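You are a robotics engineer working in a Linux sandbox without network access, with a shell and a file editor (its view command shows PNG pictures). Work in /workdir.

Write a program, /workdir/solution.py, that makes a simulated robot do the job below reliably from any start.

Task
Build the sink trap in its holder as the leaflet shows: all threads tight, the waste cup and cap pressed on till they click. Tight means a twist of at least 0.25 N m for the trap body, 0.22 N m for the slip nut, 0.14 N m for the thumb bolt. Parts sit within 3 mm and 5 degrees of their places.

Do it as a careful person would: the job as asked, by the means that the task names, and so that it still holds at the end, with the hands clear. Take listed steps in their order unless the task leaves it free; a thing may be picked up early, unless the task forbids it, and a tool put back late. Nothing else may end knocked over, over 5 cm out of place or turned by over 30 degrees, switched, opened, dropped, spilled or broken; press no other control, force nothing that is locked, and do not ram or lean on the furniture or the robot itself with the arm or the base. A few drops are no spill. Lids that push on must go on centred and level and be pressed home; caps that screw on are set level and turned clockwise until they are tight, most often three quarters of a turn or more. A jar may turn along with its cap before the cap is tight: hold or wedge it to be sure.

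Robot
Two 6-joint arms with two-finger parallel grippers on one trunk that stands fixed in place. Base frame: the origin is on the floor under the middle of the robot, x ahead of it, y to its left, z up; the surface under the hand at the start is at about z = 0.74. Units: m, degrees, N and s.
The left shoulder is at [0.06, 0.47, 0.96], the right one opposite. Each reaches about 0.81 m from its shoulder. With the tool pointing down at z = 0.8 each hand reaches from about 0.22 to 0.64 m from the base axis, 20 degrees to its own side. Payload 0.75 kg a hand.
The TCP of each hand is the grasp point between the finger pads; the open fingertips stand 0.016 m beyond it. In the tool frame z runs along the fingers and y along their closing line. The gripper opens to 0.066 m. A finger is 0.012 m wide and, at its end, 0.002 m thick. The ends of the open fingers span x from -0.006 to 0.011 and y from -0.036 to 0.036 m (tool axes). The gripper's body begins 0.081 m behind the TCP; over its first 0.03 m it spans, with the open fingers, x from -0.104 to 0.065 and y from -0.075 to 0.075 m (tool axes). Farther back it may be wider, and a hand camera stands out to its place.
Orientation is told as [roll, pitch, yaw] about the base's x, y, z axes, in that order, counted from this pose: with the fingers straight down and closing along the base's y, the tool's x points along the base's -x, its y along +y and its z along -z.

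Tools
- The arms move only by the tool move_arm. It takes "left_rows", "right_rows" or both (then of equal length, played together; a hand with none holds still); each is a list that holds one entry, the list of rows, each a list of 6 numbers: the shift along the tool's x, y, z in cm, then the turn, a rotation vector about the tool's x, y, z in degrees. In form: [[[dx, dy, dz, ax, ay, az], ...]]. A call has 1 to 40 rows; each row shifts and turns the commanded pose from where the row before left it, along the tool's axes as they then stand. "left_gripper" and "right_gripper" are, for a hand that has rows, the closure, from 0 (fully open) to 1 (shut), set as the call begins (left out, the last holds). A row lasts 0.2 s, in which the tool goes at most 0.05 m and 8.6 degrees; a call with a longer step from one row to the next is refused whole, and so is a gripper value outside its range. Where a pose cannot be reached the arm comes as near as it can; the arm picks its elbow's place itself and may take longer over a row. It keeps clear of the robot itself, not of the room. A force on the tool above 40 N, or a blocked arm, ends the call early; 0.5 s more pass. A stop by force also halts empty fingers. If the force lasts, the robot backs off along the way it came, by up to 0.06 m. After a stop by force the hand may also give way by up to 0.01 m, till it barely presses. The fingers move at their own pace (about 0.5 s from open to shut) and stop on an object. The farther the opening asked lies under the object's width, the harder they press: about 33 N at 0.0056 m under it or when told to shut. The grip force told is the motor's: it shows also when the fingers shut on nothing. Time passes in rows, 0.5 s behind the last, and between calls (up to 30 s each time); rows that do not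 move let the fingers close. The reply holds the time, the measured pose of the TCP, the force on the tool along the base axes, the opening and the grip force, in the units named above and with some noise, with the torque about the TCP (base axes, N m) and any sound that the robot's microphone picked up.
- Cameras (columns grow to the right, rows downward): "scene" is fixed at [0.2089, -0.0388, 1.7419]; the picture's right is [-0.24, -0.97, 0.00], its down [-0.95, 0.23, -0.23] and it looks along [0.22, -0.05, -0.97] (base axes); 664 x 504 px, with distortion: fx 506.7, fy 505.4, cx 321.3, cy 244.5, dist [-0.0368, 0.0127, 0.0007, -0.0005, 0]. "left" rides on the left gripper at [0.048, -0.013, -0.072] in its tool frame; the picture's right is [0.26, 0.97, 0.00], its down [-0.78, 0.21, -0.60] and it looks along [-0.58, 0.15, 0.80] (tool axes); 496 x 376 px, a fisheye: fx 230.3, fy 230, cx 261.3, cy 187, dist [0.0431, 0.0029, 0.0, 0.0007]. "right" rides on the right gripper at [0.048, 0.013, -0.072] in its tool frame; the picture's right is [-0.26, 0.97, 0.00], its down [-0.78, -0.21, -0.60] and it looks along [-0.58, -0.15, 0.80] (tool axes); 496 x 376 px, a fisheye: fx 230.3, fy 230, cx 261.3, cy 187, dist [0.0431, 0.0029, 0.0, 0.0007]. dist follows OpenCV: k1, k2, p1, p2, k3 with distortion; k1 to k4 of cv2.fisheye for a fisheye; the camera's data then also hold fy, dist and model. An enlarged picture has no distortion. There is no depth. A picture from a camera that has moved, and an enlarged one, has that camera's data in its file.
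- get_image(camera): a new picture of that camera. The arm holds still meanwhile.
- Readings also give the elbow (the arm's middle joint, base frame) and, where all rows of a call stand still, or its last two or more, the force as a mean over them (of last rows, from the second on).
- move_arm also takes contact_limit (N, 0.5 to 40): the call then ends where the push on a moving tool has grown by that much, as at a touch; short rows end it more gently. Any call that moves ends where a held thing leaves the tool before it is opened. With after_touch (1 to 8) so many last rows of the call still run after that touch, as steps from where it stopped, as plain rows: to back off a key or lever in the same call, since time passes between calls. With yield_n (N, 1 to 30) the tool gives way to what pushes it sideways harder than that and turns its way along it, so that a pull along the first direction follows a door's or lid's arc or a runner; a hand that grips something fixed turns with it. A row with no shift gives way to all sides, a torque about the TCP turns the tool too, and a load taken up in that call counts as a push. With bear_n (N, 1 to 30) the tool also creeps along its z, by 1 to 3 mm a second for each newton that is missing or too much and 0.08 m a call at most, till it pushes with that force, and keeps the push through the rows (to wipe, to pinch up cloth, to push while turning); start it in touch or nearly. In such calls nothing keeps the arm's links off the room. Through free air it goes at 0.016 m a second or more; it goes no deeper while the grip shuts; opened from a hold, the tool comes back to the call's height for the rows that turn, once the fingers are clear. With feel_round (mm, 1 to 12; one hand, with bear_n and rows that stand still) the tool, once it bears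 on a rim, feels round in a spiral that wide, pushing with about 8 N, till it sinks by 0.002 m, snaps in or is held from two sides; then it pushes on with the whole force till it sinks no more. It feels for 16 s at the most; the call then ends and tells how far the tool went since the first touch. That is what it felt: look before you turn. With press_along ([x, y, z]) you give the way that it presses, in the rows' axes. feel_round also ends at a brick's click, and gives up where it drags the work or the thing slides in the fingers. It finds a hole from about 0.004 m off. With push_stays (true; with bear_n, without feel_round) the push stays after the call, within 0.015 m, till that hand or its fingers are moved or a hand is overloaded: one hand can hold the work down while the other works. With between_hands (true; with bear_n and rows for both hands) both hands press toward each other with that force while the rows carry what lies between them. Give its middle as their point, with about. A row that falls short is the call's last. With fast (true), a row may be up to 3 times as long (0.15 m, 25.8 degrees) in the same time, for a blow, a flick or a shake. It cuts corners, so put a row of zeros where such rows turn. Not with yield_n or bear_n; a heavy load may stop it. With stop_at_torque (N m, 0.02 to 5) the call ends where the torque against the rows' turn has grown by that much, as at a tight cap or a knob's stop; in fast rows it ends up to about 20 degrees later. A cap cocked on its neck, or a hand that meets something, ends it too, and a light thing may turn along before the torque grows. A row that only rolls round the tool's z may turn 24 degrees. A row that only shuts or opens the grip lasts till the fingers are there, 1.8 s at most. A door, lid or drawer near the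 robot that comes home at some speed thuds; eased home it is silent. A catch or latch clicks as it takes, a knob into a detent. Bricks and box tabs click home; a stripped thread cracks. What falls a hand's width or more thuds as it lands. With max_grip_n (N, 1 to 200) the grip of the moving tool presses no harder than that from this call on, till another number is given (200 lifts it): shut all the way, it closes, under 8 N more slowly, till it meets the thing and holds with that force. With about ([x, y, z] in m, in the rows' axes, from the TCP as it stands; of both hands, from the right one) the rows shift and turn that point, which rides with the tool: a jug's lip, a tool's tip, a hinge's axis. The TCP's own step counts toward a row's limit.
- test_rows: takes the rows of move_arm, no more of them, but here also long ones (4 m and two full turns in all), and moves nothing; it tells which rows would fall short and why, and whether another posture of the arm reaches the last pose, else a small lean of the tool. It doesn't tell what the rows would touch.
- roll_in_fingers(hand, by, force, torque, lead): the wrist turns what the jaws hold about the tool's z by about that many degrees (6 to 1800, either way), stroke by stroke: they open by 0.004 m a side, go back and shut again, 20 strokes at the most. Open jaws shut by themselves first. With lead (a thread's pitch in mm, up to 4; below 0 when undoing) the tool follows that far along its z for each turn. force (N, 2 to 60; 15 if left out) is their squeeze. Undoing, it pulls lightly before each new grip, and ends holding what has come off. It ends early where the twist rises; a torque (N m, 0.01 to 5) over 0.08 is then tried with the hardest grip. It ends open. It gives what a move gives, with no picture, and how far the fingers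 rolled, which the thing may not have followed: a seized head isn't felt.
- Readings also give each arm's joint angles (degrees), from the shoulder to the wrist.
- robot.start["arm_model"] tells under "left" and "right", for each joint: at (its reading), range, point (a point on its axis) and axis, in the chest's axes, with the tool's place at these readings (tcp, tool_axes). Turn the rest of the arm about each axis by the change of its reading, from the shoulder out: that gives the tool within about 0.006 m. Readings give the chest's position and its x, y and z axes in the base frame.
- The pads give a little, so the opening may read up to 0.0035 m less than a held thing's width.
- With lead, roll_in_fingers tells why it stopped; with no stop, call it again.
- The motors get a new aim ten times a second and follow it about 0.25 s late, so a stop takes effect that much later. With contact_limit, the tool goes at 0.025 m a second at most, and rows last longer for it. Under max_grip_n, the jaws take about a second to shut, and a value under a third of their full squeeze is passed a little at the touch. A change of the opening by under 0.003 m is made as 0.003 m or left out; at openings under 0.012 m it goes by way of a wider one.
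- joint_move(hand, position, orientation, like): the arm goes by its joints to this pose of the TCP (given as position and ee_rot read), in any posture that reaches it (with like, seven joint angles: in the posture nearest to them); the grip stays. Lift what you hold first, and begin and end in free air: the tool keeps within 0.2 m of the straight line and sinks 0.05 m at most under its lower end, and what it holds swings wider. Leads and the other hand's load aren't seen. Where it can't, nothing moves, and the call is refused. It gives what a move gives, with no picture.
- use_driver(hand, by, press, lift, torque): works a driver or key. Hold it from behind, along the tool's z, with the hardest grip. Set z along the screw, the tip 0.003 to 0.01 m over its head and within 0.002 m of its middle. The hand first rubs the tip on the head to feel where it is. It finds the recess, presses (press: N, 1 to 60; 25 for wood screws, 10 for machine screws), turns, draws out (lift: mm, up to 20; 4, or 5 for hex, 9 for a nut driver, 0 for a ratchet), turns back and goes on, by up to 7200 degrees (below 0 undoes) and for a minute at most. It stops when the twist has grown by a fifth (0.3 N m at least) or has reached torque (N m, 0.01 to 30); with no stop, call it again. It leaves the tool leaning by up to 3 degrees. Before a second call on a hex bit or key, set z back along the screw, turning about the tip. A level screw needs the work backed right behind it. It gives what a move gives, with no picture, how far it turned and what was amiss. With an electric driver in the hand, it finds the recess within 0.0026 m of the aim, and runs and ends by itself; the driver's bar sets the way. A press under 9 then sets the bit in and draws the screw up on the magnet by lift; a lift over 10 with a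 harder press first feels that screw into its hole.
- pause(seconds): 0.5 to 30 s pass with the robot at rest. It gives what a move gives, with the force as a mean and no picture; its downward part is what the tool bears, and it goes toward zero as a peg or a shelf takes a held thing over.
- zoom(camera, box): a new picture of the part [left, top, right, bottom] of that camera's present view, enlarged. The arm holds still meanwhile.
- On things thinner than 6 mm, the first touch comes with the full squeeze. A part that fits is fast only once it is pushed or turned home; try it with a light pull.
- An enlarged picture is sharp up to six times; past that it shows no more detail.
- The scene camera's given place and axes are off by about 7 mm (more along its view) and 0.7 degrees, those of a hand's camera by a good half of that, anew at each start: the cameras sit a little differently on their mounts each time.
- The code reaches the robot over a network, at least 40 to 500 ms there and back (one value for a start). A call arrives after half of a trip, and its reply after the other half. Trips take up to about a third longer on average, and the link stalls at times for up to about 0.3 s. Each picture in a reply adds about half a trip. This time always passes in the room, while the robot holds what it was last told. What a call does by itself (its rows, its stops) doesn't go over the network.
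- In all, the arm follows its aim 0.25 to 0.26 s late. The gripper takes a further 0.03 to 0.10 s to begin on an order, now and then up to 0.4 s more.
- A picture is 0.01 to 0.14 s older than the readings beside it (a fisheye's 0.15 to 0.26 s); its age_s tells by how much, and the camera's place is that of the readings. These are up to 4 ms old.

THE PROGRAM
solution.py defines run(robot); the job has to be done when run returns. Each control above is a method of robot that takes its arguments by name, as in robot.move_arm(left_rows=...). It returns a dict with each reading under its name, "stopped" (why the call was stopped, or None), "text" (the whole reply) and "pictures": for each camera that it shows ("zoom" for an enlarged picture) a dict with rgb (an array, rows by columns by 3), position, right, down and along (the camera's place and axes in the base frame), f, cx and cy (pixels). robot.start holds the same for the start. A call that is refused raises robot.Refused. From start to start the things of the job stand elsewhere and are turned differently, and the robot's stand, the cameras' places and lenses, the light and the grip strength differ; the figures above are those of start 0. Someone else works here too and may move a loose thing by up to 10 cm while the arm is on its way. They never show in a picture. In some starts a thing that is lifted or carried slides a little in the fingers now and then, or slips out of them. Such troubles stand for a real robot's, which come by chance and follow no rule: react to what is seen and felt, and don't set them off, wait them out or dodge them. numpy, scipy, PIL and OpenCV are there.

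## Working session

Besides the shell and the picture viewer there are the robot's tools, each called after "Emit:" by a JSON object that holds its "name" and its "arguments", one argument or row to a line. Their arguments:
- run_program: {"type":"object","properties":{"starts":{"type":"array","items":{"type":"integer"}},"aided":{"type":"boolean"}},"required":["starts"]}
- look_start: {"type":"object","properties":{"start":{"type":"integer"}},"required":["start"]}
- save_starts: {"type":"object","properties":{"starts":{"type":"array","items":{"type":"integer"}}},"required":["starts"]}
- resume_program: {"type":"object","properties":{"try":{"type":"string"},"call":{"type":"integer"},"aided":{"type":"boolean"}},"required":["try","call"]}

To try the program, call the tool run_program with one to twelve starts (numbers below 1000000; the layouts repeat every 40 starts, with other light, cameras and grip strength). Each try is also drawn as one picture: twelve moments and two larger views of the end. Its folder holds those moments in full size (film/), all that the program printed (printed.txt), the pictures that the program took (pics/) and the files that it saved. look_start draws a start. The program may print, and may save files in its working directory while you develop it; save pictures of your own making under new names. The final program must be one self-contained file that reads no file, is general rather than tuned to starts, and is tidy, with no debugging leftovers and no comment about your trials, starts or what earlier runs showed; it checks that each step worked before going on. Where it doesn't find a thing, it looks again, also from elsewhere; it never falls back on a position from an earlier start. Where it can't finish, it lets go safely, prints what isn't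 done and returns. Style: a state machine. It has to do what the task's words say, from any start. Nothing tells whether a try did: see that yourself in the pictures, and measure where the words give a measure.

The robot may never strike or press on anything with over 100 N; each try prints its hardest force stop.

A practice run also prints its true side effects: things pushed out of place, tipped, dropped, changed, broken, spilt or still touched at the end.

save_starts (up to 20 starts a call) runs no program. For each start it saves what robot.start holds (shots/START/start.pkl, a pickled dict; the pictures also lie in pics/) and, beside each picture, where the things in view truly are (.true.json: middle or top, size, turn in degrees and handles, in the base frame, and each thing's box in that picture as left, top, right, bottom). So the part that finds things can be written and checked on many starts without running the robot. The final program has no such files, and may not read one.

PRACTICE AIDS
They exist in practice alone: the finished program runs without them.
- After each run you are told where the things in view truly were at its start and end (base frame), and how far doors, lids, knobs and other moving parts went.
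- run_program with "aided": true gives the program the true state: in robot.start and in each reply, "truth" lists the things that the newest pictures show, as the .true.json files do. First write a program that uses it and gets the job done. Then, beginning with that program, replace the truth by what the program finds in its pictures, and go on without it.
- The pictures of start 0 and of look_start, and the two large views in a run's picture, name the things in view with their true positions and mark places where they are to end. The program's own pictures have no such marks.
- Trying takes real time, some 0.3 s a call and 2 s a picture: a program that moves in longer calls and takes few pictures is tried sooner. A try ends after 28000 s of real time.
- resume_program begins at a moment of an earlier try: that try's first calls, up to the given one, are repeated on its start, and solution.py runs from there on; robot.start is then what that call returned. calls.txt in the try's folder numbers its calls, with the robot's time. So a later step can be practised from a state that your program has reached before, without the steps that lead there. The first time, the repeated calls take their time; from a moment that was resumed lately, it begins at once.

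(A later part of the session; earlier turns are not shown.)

```bash
cd /workdir && grep -l Mz runs/*/out.txt | tr '\n' ' '; echo; grep -h Mz runs/017_start4/out.txt | cut -c1-110 | tail -22; echo; grep -h Mz runs/025_start4/out.txt | cut -c1-100 | grep -v "^fit" | tail -48 | head -36; echo; grep -h Mz runs/029_start4/out.txt | cut -c1-170 | tail -32
```

```text
runs/016_start4/out.txt runs/017_start4/out.txt runs/018_start4/out.txt runs/021_start4/out.txt runs/022_start4/out.txt runs/024_start4/out.txt runs/025_start4/out.txt runs/026_start4/out.txt runs/028_start4/out.txt runs/029_start4/out.txt 
5.0 z 865.9 F [-9.2  6.7  4.8] Mz 0.17 0.0385 body:[517, -8, 841],125,0 sed:[504, -16, 786],-92,0 trap holder:
6.0 z 867.1 F [-8.9  5.   1.9] Mz 0.1 0.0385 body:[512, -29, 841],29,0 sed:[504, -16, 786],-92,0 trap holder:[
7.0 z 865.5 F [ 7.2 -9.9  1.7] Mz 0.15 0.0385 body:[508, -29, 841],20,1 sed:[503, -15, 786],-91,1 trap holder:
7.1 z 865.6 F [ 6.2 -8.4  2.2] Mz 0.09 0.0385 body:[505, -30, 841],10,0 sed:[503, -15, 786],-91,0 trap holder:
7.2 z 865.4 F [ 6.7 -7.9  1.5] Mz 0.09 0.0385 body:[503, -30, 841],0,1 sed:[503, -15, 786],-91,1 trap holder:[
7.3 z 865.2 F [ 6.7 -7.7  0.2] Mz 0.04 0.0385 body:[500, -29, 841],-10,1 sed:[503, -15, 786],-90,1 trap holder
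7.4 z 865.3 F [ 2.8 -4.1  0. ] Mz 0.06 0.0385 body:[497, -28, 841],-21,1 sed:[503, -15, 786],-90,1 trap holder
7.5 z 864.9 F [-5.5  4.8  3.2] Mz 0.03 0.0385 body:[495, -28, 840],-30,1 sed:[503, -15, 786],-91,1 trap holder
7.6 z 864.8 F [-5.5  3.5  3.6] Mz 0.09 0.0385 body:[493, -27, 840],-41,0 sed:[503, -15, 786],-91,0 trap holder
7.7 z 864.7 F [-6.1  4.6  4.4] Mz 0.09 0.0385 body:[492, -25, 840],-50,0 sed:[504, -15, 786],-92,0 trap holder
7.8 z 865.5 F [-6.2  4.8  4.4] Mz 0.13 0.0385 body:[490, -23, 840],-60,0 sed:[504, -15, 786],-92,0 trap holder
7.9 z 864.3 F [-9.1  6.1  3.3] Mz 0.09 0.0385 body:[490, -21, 840],-70,0 sed:[504, -16, 786],-92,0 trap holder
8.0 z 868.8 F [  7.2 -10.3   3.9] Mz 0.24 0.0385 body:[489, -17, 840],-78,1 sed:[504, -15, 786],-92,1 trap hol
8.1 z 868.4 F [ 7.  -9.8  2.9] Mz 0.54 0.0381 body:[488, -15, 840],-83,2 sed:[504, -15, 787],-92,2 trap holder
8.2 z 867.6 F [ 5.5 -9.7  3.2] Mz 0.44 0.0385 body:[489, -16, 840],-85,1 sed:[504, -15, 786],-92,1 trap holder
8.3 z 866.7 F [ 5.4 -7.4  3.4] Mz 0.23 0.0381 body:[489, -16, 840],-85,1 sed:[504, -15, 786],-92,1 trap holder
8.4 z 866.2 F [ 5.  -6.   4.1] Mz 0.54 0.0385 body:[489, -16, 840],-85,0 sed:[504, -15, 786],-92,0 trap holder
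8.5 z 865.6 F [-6.9  5.5  6.6] Mz 0.29 0.0385 body:[489, -17, 840],-85,0 sed:[504, -15, 786],-92,0 trap holder
8.6 z 864.8 F [-7.2  4.7  5.9] Mz 0.57 0.0381 body:[489, -17, 840],-85,0 sed:[504, -15, 786],-92,0 trap holder
8.7 z 864.2 F [-7.2  4.3  5.8] Mz 0.45 0.0385 body:[489, -17, 840],-86,0 sed:[504, -15, 786],-92,0 trap holder
8.8 z 863.3 F [-8.1  6.5  6.9] Mz 0.5 0.0381 body:[489, -17, 840],-86,0 sed:[504, -16, 786],-92,0 trap holder:
8.9 z 863.7 F [-9.   7.2  6.3] Mz 0.7 0.0385 body:[491, -16, 841],-89,1 sed:[505, -15, 786],-93,1 trap holder:

0.0 z 884.0 F [-3.8 -6.8  1.9] Mz 0.12 0.0474 nut:[504, -16, 882],135,0 tube:[505, -16, 886],-88,0 b
1.0 z 881.8 F [-1.2 -2.   2.9] Mz 0.13 0.0474 nut:[504, -15, 881],45,0 tube:[504, -15, 886],-88,0 bo
2.0 z 879.9 F [-3.6 -5.5  3. ] Mz 0.12 0.0474 nut:[504, -15, 881],-45,0 tube:[504, -15, 886],-87,0 b
3.0 z 878.0 F [-1.  -5.2  3.8] Mz 0.13 0.0474 nut:[503, -17, 880],-134,1 tube:[504, -17, 887],-86,1 
4.0 z 879.6 F [-1.3 -5.7  2.1] Mz 0.12 0.0474 nut:[503, -15, 879],135,0 tube:[503, -15, 886],-86,0 b
5.0 z 879.7 F [-4.2 -6.5  4.7] Mz 0.15 0.0474 nut:[504, -15, 879],45,0 tube:[503, -15, 886],-86,0 bo
6.0 z 880.0 F [-3.  -4.7  2.4] Mz 0.12 0.0474 nut:[503, -17, 878],-44,1 tube:[503, -17, 887],-86,1 b
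7.0 z 878.6 F [-2.  -4.1  1.9] Mz 0.17 0.0474 nut:[503, -16, 877],-134,0 tube:[504, -16, 886],-86,0 
8.0 z 877.6 F [-2.9 -5.7  1.9] Mz 0.15 0.0474 nut:[504, -15, 877],135,0 tube:[504, -15, 886],-86,0 b
9.0 z 880.9 F [-2.4 -4.4  4.1] Mz 0.15 0.0474 nut:[503, -16, 876],46,0 tube:[504, -16, 886],-86,0 bo
10.0 z 877.2 F [5.6 5.  1.9] Mz 0.13 0.0474 nut:[504, -15, 876],34,0 tube:[504, -15, 886],-86,0 body
10.1 z 876.8 F [5.3 3.8 1.4] Mz 0.09 0.0474 nut:[504, -15, 876],23,0 tube:[504, -15, 886],-86,0 body
10.2 z 876.6 F [4.6 4.9 2.5] Mz 0.03 0.0474 nut:[504, -16, 876],12,0 tube:[504, -16, 886],-86,0 body
10.3 z 876.6 F [3.1 3.9 2.7] Mz 0.03 0.0474 nut:[504, -15, 876],0,0 tube:[504, -15, 886],-86,0 body:
10.4 z 876.4 F [-6.  -7.2  6.6] Mz 0.07 0.0474 nut:[504, -14, 876],-11,1 tube:[505, -14, 887],-86,1 
10.5 z 876.6 F [-4.2 -6.   3.9] Mz 0.1 0.0474 nut:[505, -15, 876],-22,1 tube:[506, -15, 887],-86,1 b
10.6 z 876.4 F [-3.1 -5.   4.2] Mz 0.14 0.0474 nut:[505, -15, 876],-33,1 tube:[506, -15, 887],-86,1 
10.7 z 876.6 F [-4.7 -7.6  4.3] Mz 0.11 0.0474 nut:[504, -16, 876],-44,0 tube:[505, -16, 886],-86,0 
11.0 z 876.7 F [5.7 4.4 1.9] Mz 0.15 0.0474 nut:[504, -16, 875],-55,0 tube:[505, -16, 886],-86,0 bod
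11.1 z 876.5 F [4.5 3.2 2.3] Mz 0.1 0.0474 nut:[504, -15, 875],-66,0 tube:[505, -15, 886],-86,0 body
11.2 z 875.7 F [4.6 4.  2.9] Mz 0.06 0.0474 nut:[504, -15, 875],-78,0 tube:[505, -15, 886],-86,0 bod
11.3 z 876.7 F [3.9 2.5 2.7] Mz 0.05 0.0474 nut:[504, -15, 875],-89,0 tube:[505, -15, 886],-86,0 bod
11.4 z 875.8 F [-5.2 -6.7  5.3] Mz 0.09 0.0474 nut:[504, -15, 875],-100,0 tube:[505, -15, 886],-86,0
11.5 z 876.1 F [-4.2 -4.9  4.2] Mz 0.12 0.0474 nut:[504, -15, 875],-111,0 tube:[505, -15, 886],-86,0
11.6 z 875.8 F [-3.4 -5.5  3.9] Mz 0.11 0.0474 nut:[504, -16, 875],-122,0 tube:[505, -16, 886],-86,0
11.7 z 876.2 F [-4.1 -7.3  5.2] Mz 0.12 0.0474 nut:[504, -15, 875],-133,0 tube:[505, -15, 886],-86,0
12.0 z 875.1 F [4.2 2.7 3.2] Mz 0.35 0.0474 nut:[503, -15, 875],-144,1 tube:[504, -14, 887],-86,1 bo
12.1 z 875.3 F [5.5 4.1 2.8] Mz 0.75 0.0474 nut:[502, -14, 875],-154,1 tube:[503, -14, 887],-90,1 bo
12.2 z 874.9 F [5.1 4.  2.2] Mz 0.69 0.0477 nut:[502, -14, 875],-164,1 tube:[503, -14, 887],-97,1 bo
12.3 z 874.4 F [2.8 2.7 3.7] Mz 0.83 0.0477 nut:[502, -14, 875],-174,1 tube:[503, -14, 887],-106,1 b
12.4 z 874.3 F [-4.3 -5.9  4.3] Mz 0.67 0.0477 nut:[503, -15, 875],175,1 tube:[504, -16, 887],-117,1
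12.5 z 873.8 F [-2.3 -4.9  5. ] Mz 0.48 0.0481 nut:[503, -16, 875],173,0 tube:[504, -16, 886],-119,0
12.6 z 873.8 F [-1.1 -3.8  3.4] Mz 0.71 0.0474 nut:[502, -16, 875],172,1 tube:[502, -16, 887],-120,1
12.7 z 873.9 F [-0.5 -5.4  4.2] Mz 0.69 0.0474 nut:[500, -16, 875],169,1 tube:[501, -16, 887],-123,1

0 [-0.4 -0.9 -1.3] z 975.7 F [-4.4 -6.   1.9] Mz 0.13 0.0185 bolt:[505, -15, 963],22,0 cup:[505, -15, 939],-53,0 tube:[505, -15, 886],-95,0
1 [ 0.4 -0.3  2. ] z 978.9 F [-4.  -5.9  0.3] Mz 0.09 0.0185 bolt:[504, -15, 963],-58,0 cup:[504, -15, 939],-77,0 tube:[504, -15, 886],-120,0
2 [-0.4 -1.   0.4] z 977.6 F [-3.9 -5.6  1.2] Mz 0.09 0.0185 bolt:[504, -15, 963],-138,0 cup:[504, -15, 939],-88,0 tube:[504, -15, 886],-131,0
3 [-0.1  0.2 -0.2] z 976.1 F [-4.3 -6.3  1.6] Mz 0.11 0.0185 bolt:[504, -16, 962],142,0 cup:[504, -16, 939],-92,0 tube:[504, -15, 886],-134,0
4 [ 0.6 -0.7 -0. ] z 976.1 F [-4.1 -5.6  2.5] Mz 0.14 0.0185 bolt:[504, -15, 962],62,0 cup:[504, -15, 939],-103,0 tube:[504, -15, 886],-145,0
5 [ 0.6 -0.9 -4. ] z 971.9 F [-4.2 -7.   1.1] Mz 0.1 0.0185 bolt:[504, -15, 962],-17,1 cup:[504, -15, 940],-112,0 tube:[504, -15, 886],-154,0
6 [-0.2  0.1  2.8] z 978.4 F [-4.5 -5.9  2.4] Mz 0.12 0.0185 bolt:[504, -16, 962],-97,0 cup:[504, -16, 939],-114,0 tube:[504, -15, 886],-157,0
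7 [-0.7 -0.6  0.9] z 977.3 F [-4.3 -5.3  2.3] Mz 0.07 0.0185 bolt:[505, -15, 962],-177,1 cup:[505, -15, 940],-116,1 tube:[504, -15, 886],-158,1
8 [ 0.1 -0.7  0.7] z 976.5 F [-5.4 -7.1  0.9] Mz 0.11 0.0185 bolt:[504, -15, 961],103,0 cup:[504, -15, 939],-117,0 tube:[504, -15, 886],-160,0
9 [-0.6 -0.6 -0.9] z 974.4 F [-4.9 -7.1  2.6] Mz 0.09 0.0185 bolt:[505, -15, 961],23,0 cup:[504, -15, 940],-120,0 tube:[504, -15, 886],-163,0
10 [ 0.6  0.3 -0.1] z 974.5 F [-5.  -7.   1.9] Mz 0.1 0.0185 bolt:[504, -15, 961],-55,0 cup:[504, -15, 940],-123,0 tube:[504, -15, 886],-166,0
11 [-0.9 -0.4 -0.6] z 974.7 F [-4.1 -6.7  2.6] Mz 0.12 0.0185 bolt:[505, -15, 961],-136,0 cup:[504, -15, 939],-129,0 tube:[504, -15, 886],-172,0
12 [-0.6  0.1 -2.8] z 972.4 F [-5.6 -6.2  1.6] Mz 0.11 0.0185 bolt:[506, -15, 961],146,1 cup:[505, -15, 940],-137,1 tube:[504, -15, 887],-180,1
13 [-0.5 -0.6 -1.2] z 972.9 F [-4.  -5.7  2.2] Mz 0.13 0.0185 bolt:[505, -15, 960],66,0 cup:[505, -15, 940],-144,0 tube:[504, -15, 886],174,0
 z 807.2 F [-0.7 -0.5  0.4] Mz -0.04 0.0411 cap:[372, -243, 808],-166,0 bolt:[504, -15, 960],66,0
-0.004 z 984.3 F [-1.8 -0.8 -1.4] Mz -0.0 0.0411 cap:[502, -16, 986],149,1 bolt:[503, -15, 960],66,0
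-0.008 z 980.1 F [-2.7 -2.3 -1.8] Mz 0.01 0.0411 cap:[503, -16, 981],149,1 bolt:[503, -16, 960],66,1
5 z 979.2 F [2.4 3.6 5.1] Mz -0.02 0.0411 cap:[503, -16, 981],149,1 bolt:[503, -16, 960],66,0
10 z 979.1 F [ 0.3 -0.1  9.3] Mz 0.01 0.0411 cap:[503, -17, 980],149,1 bolt:[503, -16, 960],66,1
15 z 978.2 F [ 0.3  1.  15.2] Mz -0.0 0.0411 cap:[502, -17, 979],149,1 bolt:[502, -17, 960],66,1 heard: snap
20 z 977.1 F [ 4.1  3.5 21.2] Mz 0.01 0.0411 cap:[502, -17, 979],149,1 bolt:[502, -17, 960],66,1
25 z 967.2 F [ 2.4  2.4 24.9] Mz 0.03 0.0403 cap:[500, -18, 979],143,1 bolt:[501, -18, 960],60,1
0 z 969.0 F [-4.  -3.3 -4.1] Mz -0.03 0.0403 cap:[501, -19, 981],143,1 bolt:[501, -18, 962],60,1
rel z 970.8 F [-1.4 -1.3 -1.6] Mz 0.0 0.0659 cap:[504, -16, 979],143,0 bolt:[504, -16, 960],60,0
```

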